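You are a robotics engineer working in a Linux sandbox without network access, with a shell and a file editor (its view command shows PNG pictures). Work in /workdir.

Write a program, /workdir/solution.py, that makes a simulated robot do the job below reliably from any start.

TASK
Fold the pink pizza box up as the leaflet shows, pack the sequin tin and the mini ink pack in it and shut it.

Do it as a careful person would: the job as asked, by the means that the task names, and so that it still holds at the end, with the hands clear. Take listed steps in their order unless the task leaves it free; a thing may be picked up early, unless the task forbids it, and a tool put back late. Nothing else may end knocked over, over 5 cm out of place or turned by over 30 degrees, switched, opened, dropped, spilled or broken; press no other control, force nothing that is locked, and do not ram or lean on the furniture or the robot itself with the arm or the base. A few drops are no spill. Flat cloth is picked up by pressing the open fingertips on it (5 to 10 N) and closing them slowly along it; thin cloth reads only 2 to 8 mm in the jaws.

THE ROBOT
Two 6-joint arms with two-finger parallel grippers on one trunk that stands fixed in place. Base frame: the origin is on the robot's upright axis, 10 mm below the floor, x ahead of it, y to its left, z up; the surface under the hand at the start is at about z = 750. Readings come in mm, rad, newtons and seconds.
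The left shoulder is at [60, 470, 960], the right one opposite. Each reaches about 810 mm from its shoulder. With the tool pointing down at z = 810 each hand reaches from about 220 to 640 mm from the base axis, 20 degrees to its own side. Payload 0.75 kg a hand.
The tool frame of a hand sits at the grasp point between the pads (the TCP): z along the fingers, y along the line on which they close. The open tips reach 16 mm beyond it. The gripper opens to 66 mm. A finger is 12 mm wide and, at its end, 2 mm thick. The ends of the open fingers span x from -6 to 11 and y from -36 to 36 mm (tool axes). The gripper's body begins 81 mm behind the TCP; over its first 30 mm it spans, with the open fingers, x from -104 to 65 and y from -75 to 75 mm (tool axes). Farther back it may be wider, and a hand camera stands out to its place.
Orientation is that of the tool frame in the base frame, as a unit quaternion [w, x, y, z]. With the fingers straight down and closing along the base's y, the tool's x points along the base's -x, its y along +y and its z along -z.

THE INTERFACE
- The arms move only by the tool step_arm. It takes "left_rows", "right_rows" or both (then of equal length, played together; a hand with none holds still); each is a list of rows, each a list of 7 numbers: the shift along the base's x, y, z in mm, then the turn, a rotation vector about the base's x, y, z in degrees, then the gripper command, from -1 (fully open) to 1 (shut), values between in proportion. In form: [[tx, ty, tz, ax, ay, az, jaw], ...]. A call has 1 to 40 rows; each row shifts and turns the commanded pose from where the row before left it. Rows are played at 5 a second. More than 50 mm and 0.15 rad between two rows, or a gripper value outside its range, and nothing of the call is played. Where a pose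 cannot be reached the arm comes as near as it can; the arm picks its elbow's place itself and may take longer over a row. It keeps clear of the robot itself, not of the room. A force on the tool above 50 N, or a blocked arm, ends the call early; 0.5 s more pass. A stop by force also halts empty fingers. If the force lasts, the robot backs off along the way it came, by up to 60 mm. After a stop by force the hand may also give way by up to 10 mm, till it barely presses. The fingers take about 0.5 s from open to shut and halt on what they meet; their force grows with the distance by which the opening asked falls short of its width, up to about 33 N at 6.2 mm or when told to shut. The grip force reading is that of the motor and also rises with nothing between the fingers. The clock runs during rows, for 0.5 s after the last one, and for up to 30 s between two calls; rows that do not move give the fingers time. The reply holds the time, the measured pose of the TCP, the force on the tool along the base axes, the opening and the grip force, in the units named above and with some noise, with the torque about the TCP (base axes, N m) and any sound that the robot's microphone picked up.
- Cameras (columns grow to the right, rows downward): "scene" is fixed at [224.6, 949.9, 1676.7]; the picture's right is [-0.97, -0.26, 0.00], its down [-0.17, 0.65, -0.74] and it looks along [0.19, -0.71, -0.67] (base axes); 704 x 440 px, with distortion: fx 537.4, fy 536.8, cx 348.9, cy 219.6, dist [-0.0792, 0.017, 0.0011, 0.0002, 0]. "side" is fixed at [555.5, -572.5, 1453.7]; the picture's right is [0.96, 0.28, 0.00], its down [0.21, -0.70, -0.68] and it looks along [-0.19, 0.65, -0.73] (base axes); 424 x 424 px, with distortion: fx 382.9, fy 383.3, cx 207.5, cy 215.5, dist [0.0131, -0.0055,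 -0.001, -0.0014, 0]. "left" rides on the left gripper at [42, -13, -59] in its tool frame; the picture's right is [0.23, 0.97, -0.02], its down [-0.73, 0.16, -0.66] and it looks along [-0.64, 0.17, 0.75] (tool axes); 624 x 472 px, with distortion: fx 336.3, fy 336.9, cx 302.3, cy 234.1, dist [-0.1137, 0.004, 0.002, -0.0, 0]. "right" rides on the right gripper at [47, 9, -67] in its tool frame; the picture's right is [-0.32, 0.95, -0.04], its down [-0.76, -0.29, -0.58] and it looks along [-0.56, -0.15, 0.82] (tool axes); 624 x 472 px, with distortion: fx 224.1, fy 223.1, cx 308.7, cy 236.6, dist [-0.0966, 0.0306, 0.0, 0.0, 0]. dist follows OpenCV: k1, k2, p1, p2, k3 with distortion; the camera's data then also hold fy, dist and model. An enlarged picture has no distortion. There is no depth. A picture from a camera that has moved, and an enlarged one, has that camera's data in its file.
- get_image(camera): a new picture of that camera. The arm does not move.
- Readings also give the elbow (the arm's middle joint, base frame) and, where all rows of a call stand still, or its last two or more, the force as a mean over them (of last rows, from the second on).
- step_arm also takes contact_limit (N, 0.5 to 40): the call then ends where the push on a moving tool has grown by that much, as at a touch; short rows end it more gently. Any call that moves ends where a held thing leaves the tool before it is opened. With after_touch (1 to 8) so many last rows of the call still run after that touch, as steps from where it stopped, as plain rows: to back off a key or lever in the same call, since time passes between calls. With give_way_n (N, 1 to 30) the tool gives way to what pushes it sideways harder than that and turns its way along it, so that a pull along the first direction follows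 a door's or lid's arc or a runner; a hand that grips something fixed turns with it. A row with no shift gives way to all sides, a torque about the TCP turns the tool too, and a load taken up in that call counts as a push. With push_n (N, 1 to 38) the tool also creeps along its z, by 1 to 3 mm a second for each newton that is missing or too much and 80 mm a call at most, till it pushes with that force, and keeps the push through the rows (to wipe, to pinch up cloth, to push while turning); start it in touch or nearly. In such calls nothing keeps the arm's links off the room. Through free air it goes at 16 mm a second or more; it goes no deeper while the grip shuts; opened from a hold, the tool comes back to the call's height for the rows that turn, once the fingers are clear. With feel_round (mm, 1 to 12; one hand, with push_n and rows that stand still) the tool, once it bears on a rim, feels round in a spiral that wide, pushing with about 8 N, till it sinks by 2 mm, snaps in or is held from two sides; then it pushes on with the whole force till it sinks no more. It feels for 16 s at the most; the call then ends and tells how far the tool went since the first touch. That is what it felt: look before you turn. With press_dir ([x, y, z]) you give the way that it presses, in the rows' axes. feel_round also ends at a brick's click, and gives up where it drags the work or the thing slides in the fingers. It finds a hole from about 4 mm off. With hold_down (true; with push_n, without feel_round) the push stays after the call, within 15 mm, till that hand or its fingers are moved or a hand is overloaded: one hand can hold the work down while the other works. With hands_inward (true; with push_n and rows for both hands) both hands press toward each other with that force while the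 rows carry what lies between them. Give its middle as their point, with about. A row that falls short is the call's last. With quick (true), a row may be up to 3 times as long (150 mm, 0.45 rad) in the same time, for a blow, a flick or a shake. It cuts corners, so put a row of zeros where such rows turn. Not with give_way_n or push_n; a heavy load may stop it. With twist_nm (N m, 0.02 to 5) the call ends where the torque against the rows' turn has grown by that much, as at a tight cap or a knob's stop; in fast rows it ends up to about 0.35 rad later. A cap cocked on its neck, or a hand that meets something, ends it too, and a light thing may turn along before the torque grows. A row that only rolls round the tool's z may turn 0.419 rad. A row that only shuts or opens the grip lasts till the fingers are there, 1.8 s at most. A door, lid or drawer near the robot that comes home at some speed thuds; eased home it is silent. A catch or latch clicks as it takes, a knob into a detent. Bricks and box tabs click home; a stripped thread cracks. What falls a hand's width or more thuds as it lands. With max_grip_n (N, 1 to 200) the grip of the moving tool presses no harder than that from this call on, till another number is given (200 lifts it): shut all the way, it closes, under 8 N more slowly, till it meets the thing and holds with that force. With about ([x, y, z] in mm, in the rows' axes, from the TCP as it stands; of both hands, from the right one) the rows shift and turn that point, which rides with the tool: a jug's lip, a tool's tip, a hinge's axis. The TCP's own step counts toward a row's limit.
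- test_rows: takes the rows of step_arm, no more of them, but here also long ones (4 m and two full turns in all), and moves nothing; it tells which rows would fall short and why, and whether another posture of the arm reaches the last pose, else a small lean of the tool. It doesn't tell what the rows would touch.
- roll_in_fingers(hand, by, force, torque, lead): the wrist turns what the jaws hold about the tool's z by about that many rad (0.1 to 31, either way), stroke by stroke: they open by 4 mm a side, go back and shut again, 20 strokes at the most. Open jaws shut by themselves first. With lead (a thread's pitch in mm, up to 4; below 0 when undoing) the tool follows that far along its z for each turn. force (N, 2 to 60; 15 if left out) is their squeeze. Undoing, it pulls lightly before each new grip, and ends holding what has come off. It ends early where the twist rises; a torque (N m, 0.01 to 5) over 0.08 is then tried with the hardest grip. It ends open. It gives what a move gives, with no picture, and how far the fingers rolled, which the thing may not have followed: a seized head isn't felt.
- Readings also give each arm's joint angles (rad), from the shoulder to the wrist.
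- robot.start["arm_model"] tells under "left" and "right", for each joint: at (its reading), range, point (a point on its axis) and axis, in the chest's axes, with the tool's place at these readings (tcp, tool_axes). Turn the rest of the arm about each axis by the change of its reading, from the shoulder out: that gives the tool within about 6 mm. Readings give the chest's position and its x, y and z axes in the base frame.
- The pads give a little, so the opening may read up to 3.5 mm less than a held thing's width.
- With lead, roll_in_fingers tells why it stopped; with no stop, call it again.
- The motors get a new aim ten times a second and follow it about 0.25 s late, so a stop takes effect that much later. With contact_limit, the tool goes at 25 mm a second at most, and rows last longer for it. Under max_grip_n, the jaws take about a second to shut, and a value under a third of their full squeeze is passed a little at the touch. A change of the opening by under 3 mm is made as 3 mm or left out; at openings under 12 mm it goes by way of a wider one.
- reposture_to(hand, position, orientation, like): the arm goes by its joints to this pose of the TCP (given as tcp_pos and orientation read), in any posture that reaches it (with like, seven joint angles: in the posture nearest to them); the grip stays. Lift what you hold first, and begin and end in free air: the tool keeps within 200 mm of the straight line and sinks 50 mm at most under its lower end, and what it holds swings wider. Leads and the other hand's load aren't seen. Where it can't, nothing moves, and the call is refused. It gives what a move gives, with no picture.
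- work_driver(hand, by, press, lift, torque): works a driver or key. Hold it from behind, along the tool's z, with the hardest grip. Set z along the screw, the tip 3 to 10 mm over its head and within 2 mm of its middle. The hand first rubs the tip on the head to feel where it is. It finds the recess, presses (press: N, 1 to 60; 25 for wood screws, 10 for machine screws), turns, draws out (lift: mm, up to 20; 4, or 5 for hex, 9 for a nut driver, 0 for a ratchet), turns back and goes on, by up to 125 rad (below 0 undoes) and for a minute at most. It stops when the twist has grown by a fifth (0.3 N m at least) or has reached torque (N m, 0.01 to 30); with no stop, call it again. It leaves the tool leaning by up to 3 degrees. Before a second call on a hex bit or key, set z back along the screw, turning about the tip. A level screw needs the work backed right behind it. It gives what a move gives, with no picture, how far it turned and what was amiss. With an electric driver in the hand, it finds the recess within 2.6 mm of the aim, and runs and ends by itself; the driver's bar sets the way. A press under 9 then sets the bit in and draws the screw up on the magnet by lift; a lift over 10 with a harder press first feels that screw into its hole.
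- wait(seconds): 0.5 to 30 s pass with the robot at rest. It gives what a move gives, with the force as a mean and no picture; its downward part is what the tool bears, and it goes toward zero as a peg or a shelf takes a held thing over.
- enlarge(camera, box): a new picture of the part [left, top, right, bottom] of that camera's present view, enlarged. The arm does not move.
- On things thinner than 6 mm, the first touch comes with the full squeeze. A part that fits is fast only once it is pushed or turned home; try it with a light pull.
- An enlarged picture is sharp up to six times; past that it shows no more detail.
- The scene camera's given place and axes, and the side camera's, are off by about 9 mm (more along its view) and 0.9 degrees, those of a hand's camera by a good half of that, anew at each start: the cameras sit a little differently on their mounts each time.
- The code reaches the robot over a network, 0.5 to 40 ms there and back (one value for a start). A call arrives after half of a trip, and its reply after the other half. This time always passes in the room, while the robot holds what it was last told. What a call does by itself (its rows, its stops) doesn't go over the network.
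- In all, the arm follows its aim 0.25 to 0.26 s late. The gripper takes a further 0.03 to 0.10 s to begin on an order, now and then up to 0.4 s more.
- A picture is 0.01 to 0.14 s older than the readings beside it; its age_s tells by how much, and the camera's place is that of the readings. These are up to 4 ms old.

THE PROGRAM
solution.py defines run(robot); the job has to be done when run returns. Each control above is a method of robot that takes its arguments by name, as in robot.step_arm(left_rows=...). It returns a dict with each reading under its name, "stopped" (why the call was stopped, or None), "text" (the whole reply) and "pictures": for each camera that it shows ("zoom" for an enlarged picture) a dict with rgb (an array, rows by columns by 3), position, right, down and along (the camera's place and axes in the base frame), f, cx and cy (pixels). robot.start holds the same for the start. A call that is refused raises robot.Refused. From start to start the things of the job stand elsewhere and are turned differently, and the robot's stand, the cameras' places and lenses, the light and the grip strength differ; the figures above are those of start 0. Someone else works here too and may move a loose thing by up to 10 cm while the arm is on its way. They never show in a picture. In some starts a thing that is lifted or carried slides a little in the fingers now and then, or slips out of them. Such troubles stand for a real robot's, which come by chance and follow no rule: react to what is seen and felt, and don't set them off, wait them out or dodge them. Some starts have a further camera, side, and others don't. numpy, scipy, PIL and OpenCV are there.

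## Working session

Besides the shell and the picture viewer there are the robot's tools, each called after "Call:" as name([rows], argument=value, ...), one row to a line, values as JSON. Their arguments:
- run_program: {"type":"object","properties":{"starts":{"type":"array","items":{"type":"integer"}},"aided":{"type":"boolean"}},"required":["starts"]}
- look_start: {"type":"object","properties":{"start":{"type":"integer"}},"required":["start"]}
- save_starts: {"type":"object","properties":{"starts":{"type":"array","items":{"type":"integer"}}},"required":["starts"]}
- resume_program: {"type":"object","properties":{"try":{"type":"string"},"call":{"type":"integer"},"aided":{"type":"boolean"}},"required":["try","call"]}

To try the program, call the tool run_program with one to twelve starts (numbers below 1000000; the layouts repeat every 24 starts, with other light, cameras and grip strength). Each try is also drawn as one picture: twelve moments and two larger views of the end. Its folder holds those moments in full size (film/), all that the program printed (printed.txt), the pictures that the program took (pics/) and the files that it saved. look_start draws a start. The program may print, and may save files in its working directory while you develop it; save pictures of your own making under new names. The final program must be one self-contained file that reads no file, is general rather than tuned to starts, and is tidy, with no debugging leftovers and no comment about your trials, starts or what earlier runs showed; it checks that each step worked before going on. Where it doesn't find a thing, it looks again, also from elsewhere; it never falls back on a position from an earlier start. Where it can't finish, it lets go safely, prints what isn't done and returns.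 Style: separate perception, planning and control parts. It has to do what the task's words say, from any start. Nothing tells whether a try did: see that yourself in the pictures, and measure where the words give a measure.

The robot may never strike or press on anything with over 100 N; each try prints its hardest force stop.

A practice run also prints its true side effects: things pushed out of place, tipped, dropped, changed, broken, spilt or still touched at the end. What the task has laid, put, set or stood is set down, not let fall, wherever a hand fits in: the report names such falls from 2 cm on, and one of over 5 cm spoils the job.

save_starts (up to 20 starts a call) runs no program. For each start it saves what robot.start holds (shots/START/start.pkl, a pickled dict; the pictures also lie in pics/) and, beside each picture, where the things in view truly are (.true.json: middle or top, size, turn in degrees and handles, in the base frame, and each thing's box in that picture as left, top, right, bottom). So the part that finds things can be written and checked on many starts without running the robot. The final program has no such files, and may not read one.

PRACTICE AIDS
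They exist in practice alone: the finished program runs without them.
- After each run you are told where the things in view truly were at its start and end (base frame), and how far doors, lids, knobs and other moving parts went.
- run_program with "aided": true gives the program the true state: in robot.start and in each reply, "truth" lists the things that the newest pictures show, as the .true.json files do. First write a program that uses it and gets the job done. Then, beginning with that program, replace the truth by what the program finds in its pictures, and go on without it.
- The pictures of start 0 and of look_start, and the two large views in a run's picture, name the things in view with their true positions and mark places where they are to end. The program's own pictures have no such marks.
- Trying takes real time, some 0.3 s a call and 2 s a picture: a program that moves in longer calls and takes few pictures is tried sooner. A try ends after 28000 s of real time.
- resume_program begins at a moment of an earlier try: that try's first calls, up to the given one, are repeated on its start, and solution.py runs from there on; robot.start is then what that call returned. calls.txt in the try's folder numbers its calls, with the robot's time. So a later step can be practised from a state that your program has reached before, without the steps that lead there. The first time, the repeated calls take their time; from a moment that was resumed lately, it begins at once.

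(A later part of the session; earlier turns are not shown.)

View /workdir/runs/090_start265/film.png

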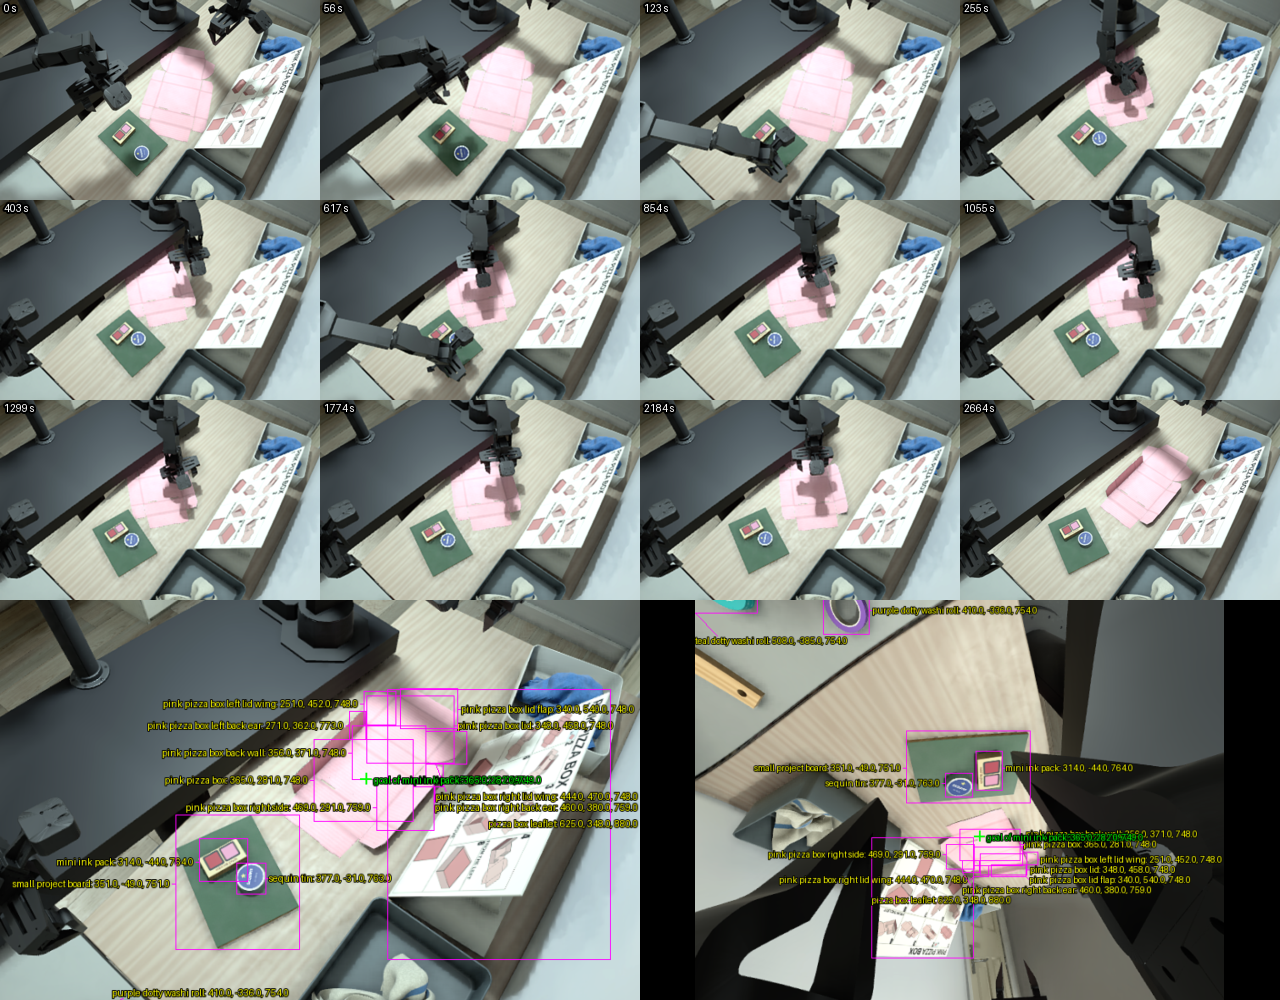

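```bash
cd /workdir; head -c 1500 runs/090_start265/calls.txt; ls runs/090_start265/pics | wc -l
```

```text
1 0.9 s reposture_to
2 3.4 s step_arm
3 4.2 s reposture_to
4 8.3 s step_arm
5 13.2 s step_arm
6 14.2 s step_arm
7 14.2 s get_image
8 17.8 s step_arm
9 18.7 s step_arm
10 18.7 s get_image
11 21.7 s step_arm
12 22.7 s step_arm
13 22.7 s get_image
14 24.8 s step_arm
15 25.7 s step_arm
16 25.7 s get_image
17 27.8 s step_arm
18 28.7 s step_arm
19 28.7 s get_image
20 30.5 s step_arm
21 31.4 s step_arm
22 31.4 s get_image
23 35.6 s step_arm
24 36.5 s step_arm
25 36.5 s get_image
26 40.0 s step_arm
27 40.9 s step_arm
28 40.9 s get_image
29 42.7 s step_arm
30 43.6 s step_arm
31 43.6 s get_image
32 48.6 s step_arm
33 51.9 s step_arm
34 52.8 s step_arm
35 52.8 s get_image
36 55.9 s step_arm
37 56.8 s step_arm
38 56.8 s get_image
39 62.5 s step_arm
40 63.4 s step_arm
41 63.4 s get_image
42 65.6 s step_arm
43 66.6 s step_arm
44 66.6 s get_image
45 69.9 s step_arm
46 70.8 s step_arm
47 70.8 s get_image
48 72.7 s step_arm
49 73.6 s step_arm
50 73.6 s get_image
51 76.4 s step_arm
52 77.3 s step_arm
53 77.3 s get_image
54 79.7 s step_arm
55 80.6 s step_arm
56 80.7 s get_image
57 84.9 s step_arm
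58 85.8 s step_arm
59 85.8 s get_image
60 87.8 s step_arm
61 87.8 s enlarge
62 87.9 s enlarge
63 101.7 s step_arm
64 102.6 s step_arm
65 102.6 s enlarge
66 108.6 s step_arm
67 109.5 s step_arm
68 109.5 s enlarge
69 115.8 s step_arm
70 120.0 s step_arm
71 121.0 s step_arm
72 121.0 s enlarge
73 121.0 s enlarge
74 123.0 s step_arm
75 125.2 s step_arm
76 128.0 s step_arm
77 128.9 s step_arm
78 128.9 s get_1162
```

```bash
cd /workdir; cat src/e_job.py
```

```text
from d_planning import *
# ======================================================================================
# The job: look, plan, move, check
# ======================================================================================

SIDE_WALLS = ('right side', 'left side')
EARS = ('right front ear', 'left front ear', 'right back ear', 'left back ear')
FRONT = ('front wall', 'wall top', 'inner wall')
LATCHED = FRONT + SIDE_WALLS + EARS[:2]
CLAMPED = {**dict.fromkeys(LATCHED, 90), 'wall top': 55, 'inner wall': 125}
SPRUNG = [{'front wall': front, 'wall top': 45, 'inner wall': 70, **dict.fromkeys(SIDE_WALLS, sides)}
          for front, sides in ((52, 82), (68, 85), (84, 88))]
TUCKED = {'back wall': 87, 'lid': 79, 'lid flap': 95}
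GOOD_FIT = 0.58
HOLD_SECONDS = 12
ITEM_GRIP = 8


class Job:
    def __init__(self, robot):
        self.rig = Rig(robot)
        self.eyes = Eyes(robot, self.rig)
        self.card = Springback()
        self.box = self.fit = self.space = None
        self.loose, self.expected, self.stances = set(), {}, {}

    # ---- Looking ----

    def go_look(self, hand, target, turned, height):
        T = viewpoint(self.rig.arms[hand], self.eyes.wide[hand].seat, target, turned, height)
        self.rig.travel(hand, T, self.clear_height, OPEN)
        self.rig.pause(hand)

    def survey(self):
        """Finds the flat blank, calibrates arms and cameras on it, and maps the table."""
        rig, eyes = self.rig, self.eyes
        for hand in SHOULDER:
            rig.anchor(hand)
            self.withdraw(hand)
        survey = Survey()
        for first_aim, swivel in SURVEY_ROUNDS:
            for hand in survey.lacking():
                for yaw, *lean, height in SURVEY[hand]:
                    aim = apply(survey.blank.frame, 50 * Y)[:2] if survey.blank else first_aim
                    aim = np.r_[np.clip(aim, *SURVEY_FIELD), TABLE_GUESS]
                    self.go_look(hand, aim, attitude(yaw + swivel, *lean), height)
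                    survey.add(eyes.view(hand))
                self.withdraw(hand)
            for camera in eyes.fixed if survey.blank else ():
                survey.add(eyes.close_up(camera, survey.blank.all_corners()))
            if survey.settle():
                break
            if min(map(survey.count, SHOULDER)) < 3:
                survey = Survey()
        else:
            raise Trouble('the flat box was not found')
        eyes.calibration, eyes.pink_levels = survey.calibration, survey.pink_levels()
        rig.adopt(survey.calibration)
        self.box, self.space = survey.blank, Workspace(rig.arms, Table(survey))
        self.find_items(ITEMS, self.space.table.board.top)
        self.withdraw(RIGHT)

    def find_items(self, items, near):
        """Looks for things with the right hand's camera, first near a point and then all round."""
        views = []
        for *turned, height, reach in ITEM_SEARCH:
            self.go_look(RIGHT, near, attitude(*turned), height)
            views.append(self.eyes.close_up(RIGHT, near[None], reach))
            if len(views) > 1:
                found = {item: item.find(views, self.eyes.calibration, self.space.table) for item in items}
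                if all(found.values()):
                    return self.space.things.update(found)
                views.append(self.eyes.view('scene'))
        raise Trouble(' and '.join(f'the {item.name}' for item in items if not found[item]) + ' could not be found')

    def look(self):
        """Sees where the box is and how it is folded, from elsewhere too if it shows badly."""
        expected, self.expected, best, before = self.expected, {}, (self.box, 0), self.box
        self.loose |= {*expected} & {*HINGES}
        for *turned, height in BOX_SEARCH:
            self.box = best[0].but({key: expected[key] for key in expected if key not in HINGES and not best[1]})
            corners = self.box.all_corners()
            self.go_look(LEFT, (corners.min(0) + corners.max(0)) / 2, attitude(*turned), height)
            seen = self.eyes.tracker((LEFT, RIGHT, 'scene'), corners, height / 5).track(best[0], expected, self.loose)
            best = max(best, seen, key=lambda guess: guess[1])
            if best[1] > GOOD_FIT:
                break
        self.box, self.fit = best
        self.space.move_packed(self.box.frame @ inv(before.frame))
        if self.fit < 0.3:
            raise Trouble('the box could not be made out')

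    def sight(self, hand):
        """Checks that the box is still in place, and gives the motion to where this hand's camera sees it."""
        self.rig.pause(hand)
        tracker = self.eyes.tracker((hand, 'scene'), self.box.all_corners(), 90)
        seen = tracker.relocate(self.box)
        if np.abs(seen.corners('base') - self.box.corners('base')).max() > 16:
            raise Trouble('the box has been moved')
        del tracker.sights[1:]
        return tracker.refine(seen, {'x': 1, 'y': 1, 'yaw': 0.3}, (4, 2)).frame @ inv(self.box.frame)

    def wall_is_latched(self):
        """After a look: tells whether the inner wall stands in its slots or has sprung up, and notes it so."""
        latched = self.box.but(dict.fromkeys(LATCHED, 90))
        tracker = self.eyes.tracker((LEFT, RIGHT, 'scene'), latched.all_corners(), 54)
        self.loose |= {*LATCHED}
        self.box = tracker.likeliest([latched, *map(latched.but, SPRUNG)], sorted(self.loose), 45)
        print(TAP.n, 'latched?', f0([self.box[k] for k in FRONT]))
        if self.box['wall top'] + self.box['inner wall'] < 150:
            self.look()
            return False
        self.box = latched
        self.loose -= {*LATCHED}
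        return True

    def flap_is_inside(self):
        """With the lid nearly shut: tells whether its flap hangs behind the front wall or stands out over it."""
        self.rig.pause(RIGHT)
        tucked = self.box.but(TUCKED)
        tracker = self.eyes.tracker((RIGHT, 'scene'), tucked.all_corners(), 60)
        seen = tracker.likeliest([tucked, tucked.but({'lid flap': 56}), tucked.but({'lid flap': 65})], TUCKED, 25)
        print(TAP.n, 'flap', f0([seen[k] for k in TUCKED]), f0([tracker.evidence(seen.but({'lid flap': a})) for a in (55, 65, 93)]))
        return seen['lid flap'] > 80

    # ---- Moving ----

    @property
    def clear_height(self):
        return max(self.box.top, self.box['z'] + 40) + 25 if self.box else TABLE_GUESS + 80

    def make_room(self, steps_for):
        """Moves the box, if need be, to where these steps can be done; gives the steps for it there."""
        for enough in (5, 2, -1, -4):
            move = self.space.plan_room(self.box, steps_for(self.box), enough)
            if not move:
                break
            goal, plan = move
            if self.space.under_board(self.box):
                self.rig.move(RIGHT, *self.begin(board_step(self.space.table.board, self.box))[0])
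            else:
                self.withdraw(RIGHT)
            self.rig.move(LEFT, *self.begin((LEFT, [plan]))[0])
            self.withdraw(RIGHT)
            start, self.expected = self.box, {key: goal[key] for key in ('x', 'y', 'yaw')}
            self.look()
            gone, meant = (np.linalg.norm(difference(start.frame, end.frame)[0]) for end in (self.box, goal))
            self.space.slippery |= gone < 0.3 * (meant - 8)
        return steps_for(self.box)

    def choose(self, step):
        plan, margin = self.space.choose(*step)
        if margin < -12:
            raise Trouble(f'the {step[0]} hand has no room for its work')
        return plan

    def begin(self, step):
        """Goes to the start of a step, aims by sight from there, and gives the plan's other parts."""
        hand, plan = step[0], self.choose(step)
        self.rig.hover(hand, plan[0][0].T, self.clear_height, plan[0][0].jaw)
        (start,), *parts = displaced(plan, self.sight(hand))
        self.rig.descend(hand, start.T)
        self.rig.trim(hand)
        return parts

    def withdraw(self, hand):
        if np.linalg.norm(difference(self.rig.target(hand), PARKED[hand])[0]) > 1:
            self.rig.travel(hand, PARKED[hand], self.clear_height, OPEN)

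    def recover(self):
        """After a stop: lets go and gets the hands clear."""
        for hand in SHOULDER:
            if self.rig.where(hand)[2, 3] < self.clear_height + 80:
                self.rig.let_go(hand)
            self.rig.anchor(hand)
        with suppress(Trouble):
            self.withdraw(RIGHT)

    def until(self, done, action, failure, tries=4):
        """Acts and looks until the pictures show that it has worked. Both are told the number of the attempt."""
        for attempt in range(tries):
            if done(attempt):
                return
            try:
                action(attempt)
            except Trouble as trouble:
                print('Trying again:', trouble)
                self.recover()
            self.look()
        if not done(tries):
            raise Trouble(failure)

    def crease(self, step, name, rest):
        """Takes hold, bends, keeps the bend till the card has set, and lets go."""
        hand, (*bend, back) = step[0], self.begin(step)
        self.expected[name] = rest
        self.rig.move(hand, *chain(*bend))
        self.rig.wait(HOLD_SECONDS)
        show(self.rig, hand, 'crease ' + name)
        self.rig.move(hand, *back)

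    def crease_pinned(self, steps_for, name, rest):
        """Makes a crease while the right hand holds the tray down."""
        pinning, folding = self.make_room(steps_for)
        pin, unpin = self.begin(pinning)
        self.rig.move(RIGHT, *pin)
        self.crease(folding, name, rest)
        self.rig.move(RIGHT, *unpin)
        self.withdraw(RIGHT)

    def pry(self, name):
        """Lifts a flap off the table.

        For a next attempt, the stance is changed so that both fingertips will bear, the inner one at the crease.
        """
        rig, outward = self.rig, self.box.hinge(name)[:3, 0]
        tilt, foot = self.stances.get(name, PRYING_STANCE)
        touch, *parts = self.begin(prying_step(self.box, name, (tilt, foot)))
        self.expected[name] = self.box[name]
        rig.move(LEFT, *touch)
        miss = rig.miss(LEFT) * [1, 1, 0]
        pinch, lift, leave, away = displaced(parts, shift(*miss), -miss @ outward)
        rig.move(LEFT, *pinch)
        show(rig, LEFT, 'pinch %.1f,%.1f' % (tilt, foot), self.box.hinge(name))
        held_back = rig.miss(LEFT) @ outward if rig.squeeze(LEFT) < 3 else 0
        beyond_crease = Straddle(self.box, name, 1).length * cos(self.box[name]) - rig.width(LEFT)
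        if rig.squeeze(LEFT) > 3:
            foot = np.clip(foot - 0.7 * (beyond_crease - 0.5), -5, 3)
        self.stances[name] = np.clip(tilt + (0.7 if held_back > 2.8 else -0.3), -3.3, -1), foot
        if held_back < 4:
            rig.move(LEFT, *lift)
            show(rig, LEFT, 'peak', self.box.hinge(name))
            if rig.squeeze(LEFT) > 1:
                self.expected[name] = self.card.rest(42)
                rig.wait(HOLD_SECONDS)
            rig.move(LEFT, *leave)
        rig.move(LEFT, *away)

    # ---- The leaflet's steps ----

    def fold_side_walls(self):
        def merit(name):
            return self.space.rate_places(self.box, side_wall_steps(self.box, name, self.card))[2].max()

        for name in sorted(SIDE_WALLS, key=merit, reverse=True):
            self.fold_side_wall(name)

    def fold_side_wall(self, name):
        peaks = []

        def fold(_):
            angle = self.box[name]
            if peaks:
                self.card.learn(peaks[-1], angle)
            step = self.make_room(lambda box: side_wall_steps(box, name, self.card))[0]
            if self.box[name] < LEAST_FOR_FORK:
                return self.pry(name)
            peak = wall_peak(self.box[name], self.card)
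            self.crease(step, name, self.card.rest(peak))
            peaks.append(peak)

        self.until(lambda _: peaks and self.box[name] > 87 - 5 * len(peaks) > 55, fold,
                   f'the {name} does not stay up', 18)
        self.card.learn(peaks[-1], self.box[name])

    def fold_ears(self):
        self.make_room(lambda box: [holding_step(box)] + [ear_step(box, name, 147, 88) for name in EARS])
        for name in EARS:
            self.fold_ear(name)
        self.withdraw(RIGHT)

    def fold_ear(self, name):
        peaks = []

        def fold(attempt):
            peak = min(self.card.peak(88), 150 + 3 * attempt)
            if self.box[name] > 88:
                peak = 2 * 88 - peak
            hold, ear = self.make_room(lambda box: [holding_step(box), ear_step(box, name, peak, 88)])
            if self.rig.target(RIGHT)[2, 3] > self.box['z'] + 20:
                self.rig.move(RIGHT, *self.begin(hold)[0])
            self.crease(ear, name, 88)
            peaks.append(peak)

        def done(attempt):
            if peaks:
                self.card.learn(peaks.pop(), self.box[name])
            return abs(self.box[name] - 89) < 4 + 3 * attempt

        self.until(done, fold, f'the {name} does not stay folded')

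    def raise_front_wall(self):
        def lift(_):
            if sum(self.box[name] for name in FRONT) < LEAST_FOR_FORK:
                self.make_room(lambda box: [prying_step(box, 'inner wall')])
                return self.pry('inner wall')
            hold, draw_up = self.make_room(raising_steps)
            self.rig.move(LEFT, *self.begin(hold)[0])
            self.crease(draw_up, 'front wall', self.card.rest(63))
            self.expected['inner wall'] = 7
            self.withdraw(RIGHT)

        self.until(lambda _: self.box['front wall'] > 22, lift, 'the front wall does not come up', 18)

    def roll_inner_wall(self):
        rig = self.rig
        rig.clicks = 0

        def roll(_):
            rig.clicks = 0
            righting, steadying, rolling, _ = self.make_room(rolling_steps)
            rig.move(LEFT, *chain(*self.begin(righting)))
            hold, off = self.begin(steadying)
            rig.move(LEFT, *hold)
            self.box = self.box.but({'right side': 90})
            before, (sweep, over, clamp, leave) = self.box, self.begin(rolling)
            self.loose |= {*FRONT}
            self.expected = {'front wall': 50, 'inner wall': 65, 'right side': 82}
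            rig.move(RIGHT, *sweep)
            show(rig, RIGHT, 'swept')
            rig.follow({RIGHT: over})
            rig.relax(RIGHT)
            show(rig, RIGHT, 'rolled')
            rig.move(RIGHT, *clamp)
            if rig.width(RIGHT) < 10 <= rig.miss(RIGHT)[2]:
                rig.move(RIGHT, *clamp[:1] * 3, *clamp)
            rig.move(LEFT, *off)
            show(rig, RIGHT, 'clamped')
            try:
                if 3 < rig.width(RIGHT) < 10 and rig.miss(RIGHT)[2] < 10:
                    self.latch(difference(plan_rolling(self.box, 0)[-2][-1].T, rig.where(RIGHT))[0])
            finally:
                self.box = self.box.but({name: 90 if rig.clicks else before[name] for name in LATCHED})
                self.expected = {'front wall': 90} if rig.clicks else self.expected
            rig.move(RIGHT, *leave)
            self.withdraw(RIGHT)

        self.until(lambda _: rig.clicks > 0 and self.wall_is_latched(), roll,
                   'the inner wall does not click into its slots', 6)

    def latch(self, drift):
        """Presses the clamped wall down till both of its tabs have clicked."""
        rig, clicks = self.rig, self.rig.clicks
        self.box = self.box.but({'x': self.box['x'] + drift[0], 'y': self.box['y'] + drift[1], **CLAMPED})
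        (ready,), near, _, leave = plan_latching(self.box)
        rig.travel(LEFT, ready.T, self.clear_height, SHUT)
        for aside in (0, 0, 3, -3, 1.5):
            if rig.clicks >= clicks + 2:
                break
            rig.move(LEFT, *near)
            press = displaced(plan_latching(self.box, aside), self.sight(LEFT))[2]
            rig.trim(LEFT)
            try:
                for way in press:
                    if rig.clicks < clicks + 2 and rig.where(LEFT)[2, 3] > way.T[2, 3] - 12:
                        rig.move(LEFT, way, way)
                        show(rig, LEFT, 'press %d' % way.push)
            except Trouble:
                rig.anchor(LEFT)
        rig.move(LEFT, *leave)

    def fold_back_wall(self):
        def fold(_):
            for name in EARS[2:]:
                self.square_ear(name)
            self.crease(self.make_room(lambda box: [tipping_step(box)])[0], 'back wall', self.card.rest(70))
            self.expected.update(zip('xy', apply(self.box.frame, TIPPING_SLIDE * Y)))

        def done(attempt):
            if attempt and not self.wall_is_latched():
                self.roll_inner_wall()
            return self.box['back wall'] > 22

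        self.loose |= {'lid', 'lid flap'}
        self.until(done, fold, 'the back wall does not stay up')

    def square_ear(self, name):
        """Folds a back ear anew if it has been pushed outward, where it would block the back wall."""
        def fold(attempt):
            peak = min(self.card.peak(90), 150) + 2 * attempt
            self.crease_pinned(lambda box: [pinning_step(box, 68), ear_step(box, name, peak, 90)], name, 90)

        self.until(lambda attempt: self.box[name] > 84 - 2 * attempt, fold, f'the {name} does not stay folded')

    def fold_lid(self):
        for side in ('right', 'left'):
            self.fold_wing(side)

        def fold_flap(_):
            self.crease(self.make_room(lambda box: [flap_step(box, 94, 53)])[0], 'lid flap', 53)

        self.until(lambda _: self.box['lid flap'] > 38, fold_flap, 'the lid flap does not stay folded')

    def fold_wing(self, side):
        name = side + ' lid wing'

        def fold(attempt):
            peak = min(self.card.peak(96), 157) + 3 * attempt
            self.crease_pinned(lambda box: [pinning_step(box), wing_step(box, side, peak, 90)], name, 92)

        self.until(lambda attempt: self.box[name] > 91 - 1.5 * attempt, fold, f'the {name} does not stay folded')

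    def pack(self, item):
        rig, things = self.rig, self.space.things

        def put_in(_):
            self.bring_within_reach()
            self.withdraw(LEFT)
            self.look_closely(item)
            (ready, down, carry, over), (_, set_down, leave) = self.space.plan_packing(item, self.box)
            rig.travel(RIGHT, ready[0].T, 0, ready[0].jaw)
            rig.move(RIGHT, *down)
            rig.grip(RIGHT, SHUT, max_grip_n=ITEM_GRIP)
            try:
                for ways in (carry[:1], carry[1:], over, set_down):
                    show(rig, RIGHT, 'carry')
                    if not self.holds(item):
                        raise Trouble(f'the {item.name} is not in the fingers')
                    if ways is over or ways is set_down:
                        self.sight(RIGHT)
                    rig.move(RIGHT, *ways, carrying=ways is not set_down)
            except Trouble:
                if self.holds(item):
                    rig.travel(RIGHT, down[0].T, over[0].T[2, 3], SHUT)
                raise
            show(rig, RIGHT, 'set')
            rig.grip(RIGHT, leave[0].jaw, max_grip_n=200)
            rig.move(RIGHT, *leave)
            things[item] = Block(self.box.frame @ shift(SLOTS[item], 0, 18), things[item].size)

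        def done(_):
            self.find_items([item], things[item].top)
            return lies_in(things[item], self.box)

        self.until(done, put_in, f'the {item.name} is not in the box', 5)
        self.space.packed.append(item)

    def bring_within_reach(self):
        """Moves the box to where it can be packed and, if that can be had, shut as well."""
        for count, closing in ((6, True), (4, True), (3, False), (1, False)):
            self.make_room(lambda box: [setting_step(box, TIN.shape.size, SLOTS[TIN], SETTING_LEANS[:count])]
                           + closing_steps(box) * closing)
            if self.space.can_pack(self.box):
                return

    def look_closely(self, item):
        """Finds a thing anew from just above it, in the posture in which it will be taken."""
        (ready,), *_ = self.space.plan_packing(item, self.box)[0]
        self.rig.travel(RIGHT, ready.T, self.clear_height, OPEN)
        self.rig.pause(RIGHT)
        self.rig.trim(RIGHT)
        view = self.eyes.close_up(RIGHT, self.space.things[item].top[None], 70)
        seen = item.find_again(view, self.eyes.calibration.camera(view), self.space.things[item])
        print('   seen', f1(item.last), seen and seen.top - self.space.things[item].top)
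        if not seen:
            raise Trouble(f'the {item.name} has been moved')
        self.space.things[item] = seen

    def holds(self, item):
        return -10 < self.rig.width(RIGHT) - self.space.things[item].size[1] < 7

    def shut(self):
        rig = self.rig

        def close(attempt):
            tucking, closing = self.make_room(closing_steps)
            if is_tucked(self.box):
                over, _, home, leave = self.begin(closing)
                rig.move(LEFT, *over)
            else:
                home, leave = self.swing_lid_in(tucking, closing)
            self.expected = {'back wall': 89, 'lid': 91, 'lid flap': 88}
            rig.move(LEFT, *home)
            rig.wait(30 if attempt else HOLD_SECONDS)
            show(rig, LEFT, 'home')
            rig.move(LEFT, *leave)
            self.withdraw(RIGHT)

        self.until(lambda _: self.box['back wall'] + self.box['lid'] > 172, close, 'the lid does not stay shut')

    def swing_lid_in(self, tucking, closing):
        """Brings the lid over with the tray held down, and tucks it in. Gives what is left of the left hand's plan."""
        rig = self.rig
        pin, unpin, ready, *tuck = self.begin(tucking)
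        rig.move(RIGHT, *pin)
        over, down, *left = self.begin(closing)
        self.expected = {'back wall': 60, 'lid': 45, 'lid flap': 60}
        rig.move(LEFT, *over[:-2])
        rig.follow({LEFT: over[-2:]})
        show(rig, LEFT, 'over')
        rig.move(RIGHT, *unpin, *ready)
        self.tuck_flap(down, *tuck)
        return left

    def tuck_flap(self, lower, push, guide, back):
        """Lowers the lid while its flap is held in. If the flap lands on the front wall, it is nudged off it."""
        rig = self.rig
        rig.follow({LEFT: lower[:1] * len(push) + lower + lower[-1:], RIGHT: push + guide + guide[-1:]}, 9)
        for nudge in range(2, 15, 2):
            show(rig, LEFT, 'down'); show(rig, RIGHT, ' right')
            if rig.miss(LEFT)[2] < 3:
                break
            further_in = Way(shift(*nudge * self.box.frame[:3, 1]) @ guide[-1].T)
            rig.follow({LEFT: lower[-1:] * 2, RIGHT: repeat(further_in)}, 9)
        else:
            raise Trouble('the lid does not go down')
        rig.relax(LEFT, RIGHT)
        rig.move(RIGHT, *back)
        if not self.flap_is_inside():
            raise Trouble('the flap has missed the box')


def run(robot):
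    job = Job(robot)
    stages = [('find the box and the things', job.survey),
              ('fold the side walls up', job.fold_side_walls),
              ('fold the ears in', job.fold_ears),
              ('raise the front wall', job.raise_front_wall),
              ('roll the inner wall into its slots', job.roll_inner_wall),
              ('fold the back wall', job.fold_back_wall),
              ('fold the wings and the flap of the lid', job.fold_lid),
              ('pack the sequin tin', lambda: job.pack(TIN)),
              ('pack the mini ink pack', lambda: job.pack(INK_PACK)),
              ('shut the box', job.shut)]
    for number, (_, stage) in enumerate(stages):
        try:
            stage()
        except Exception as trouble:
            print(f'Stopped: {trouble}. Not done: ' + '; '.join(name for name, _ in stages[number:]) + '.')
            with suppress(Trouble, robot.Refused):
                job.recover()
            return
    print('The box is folded, packed and shut.')
```

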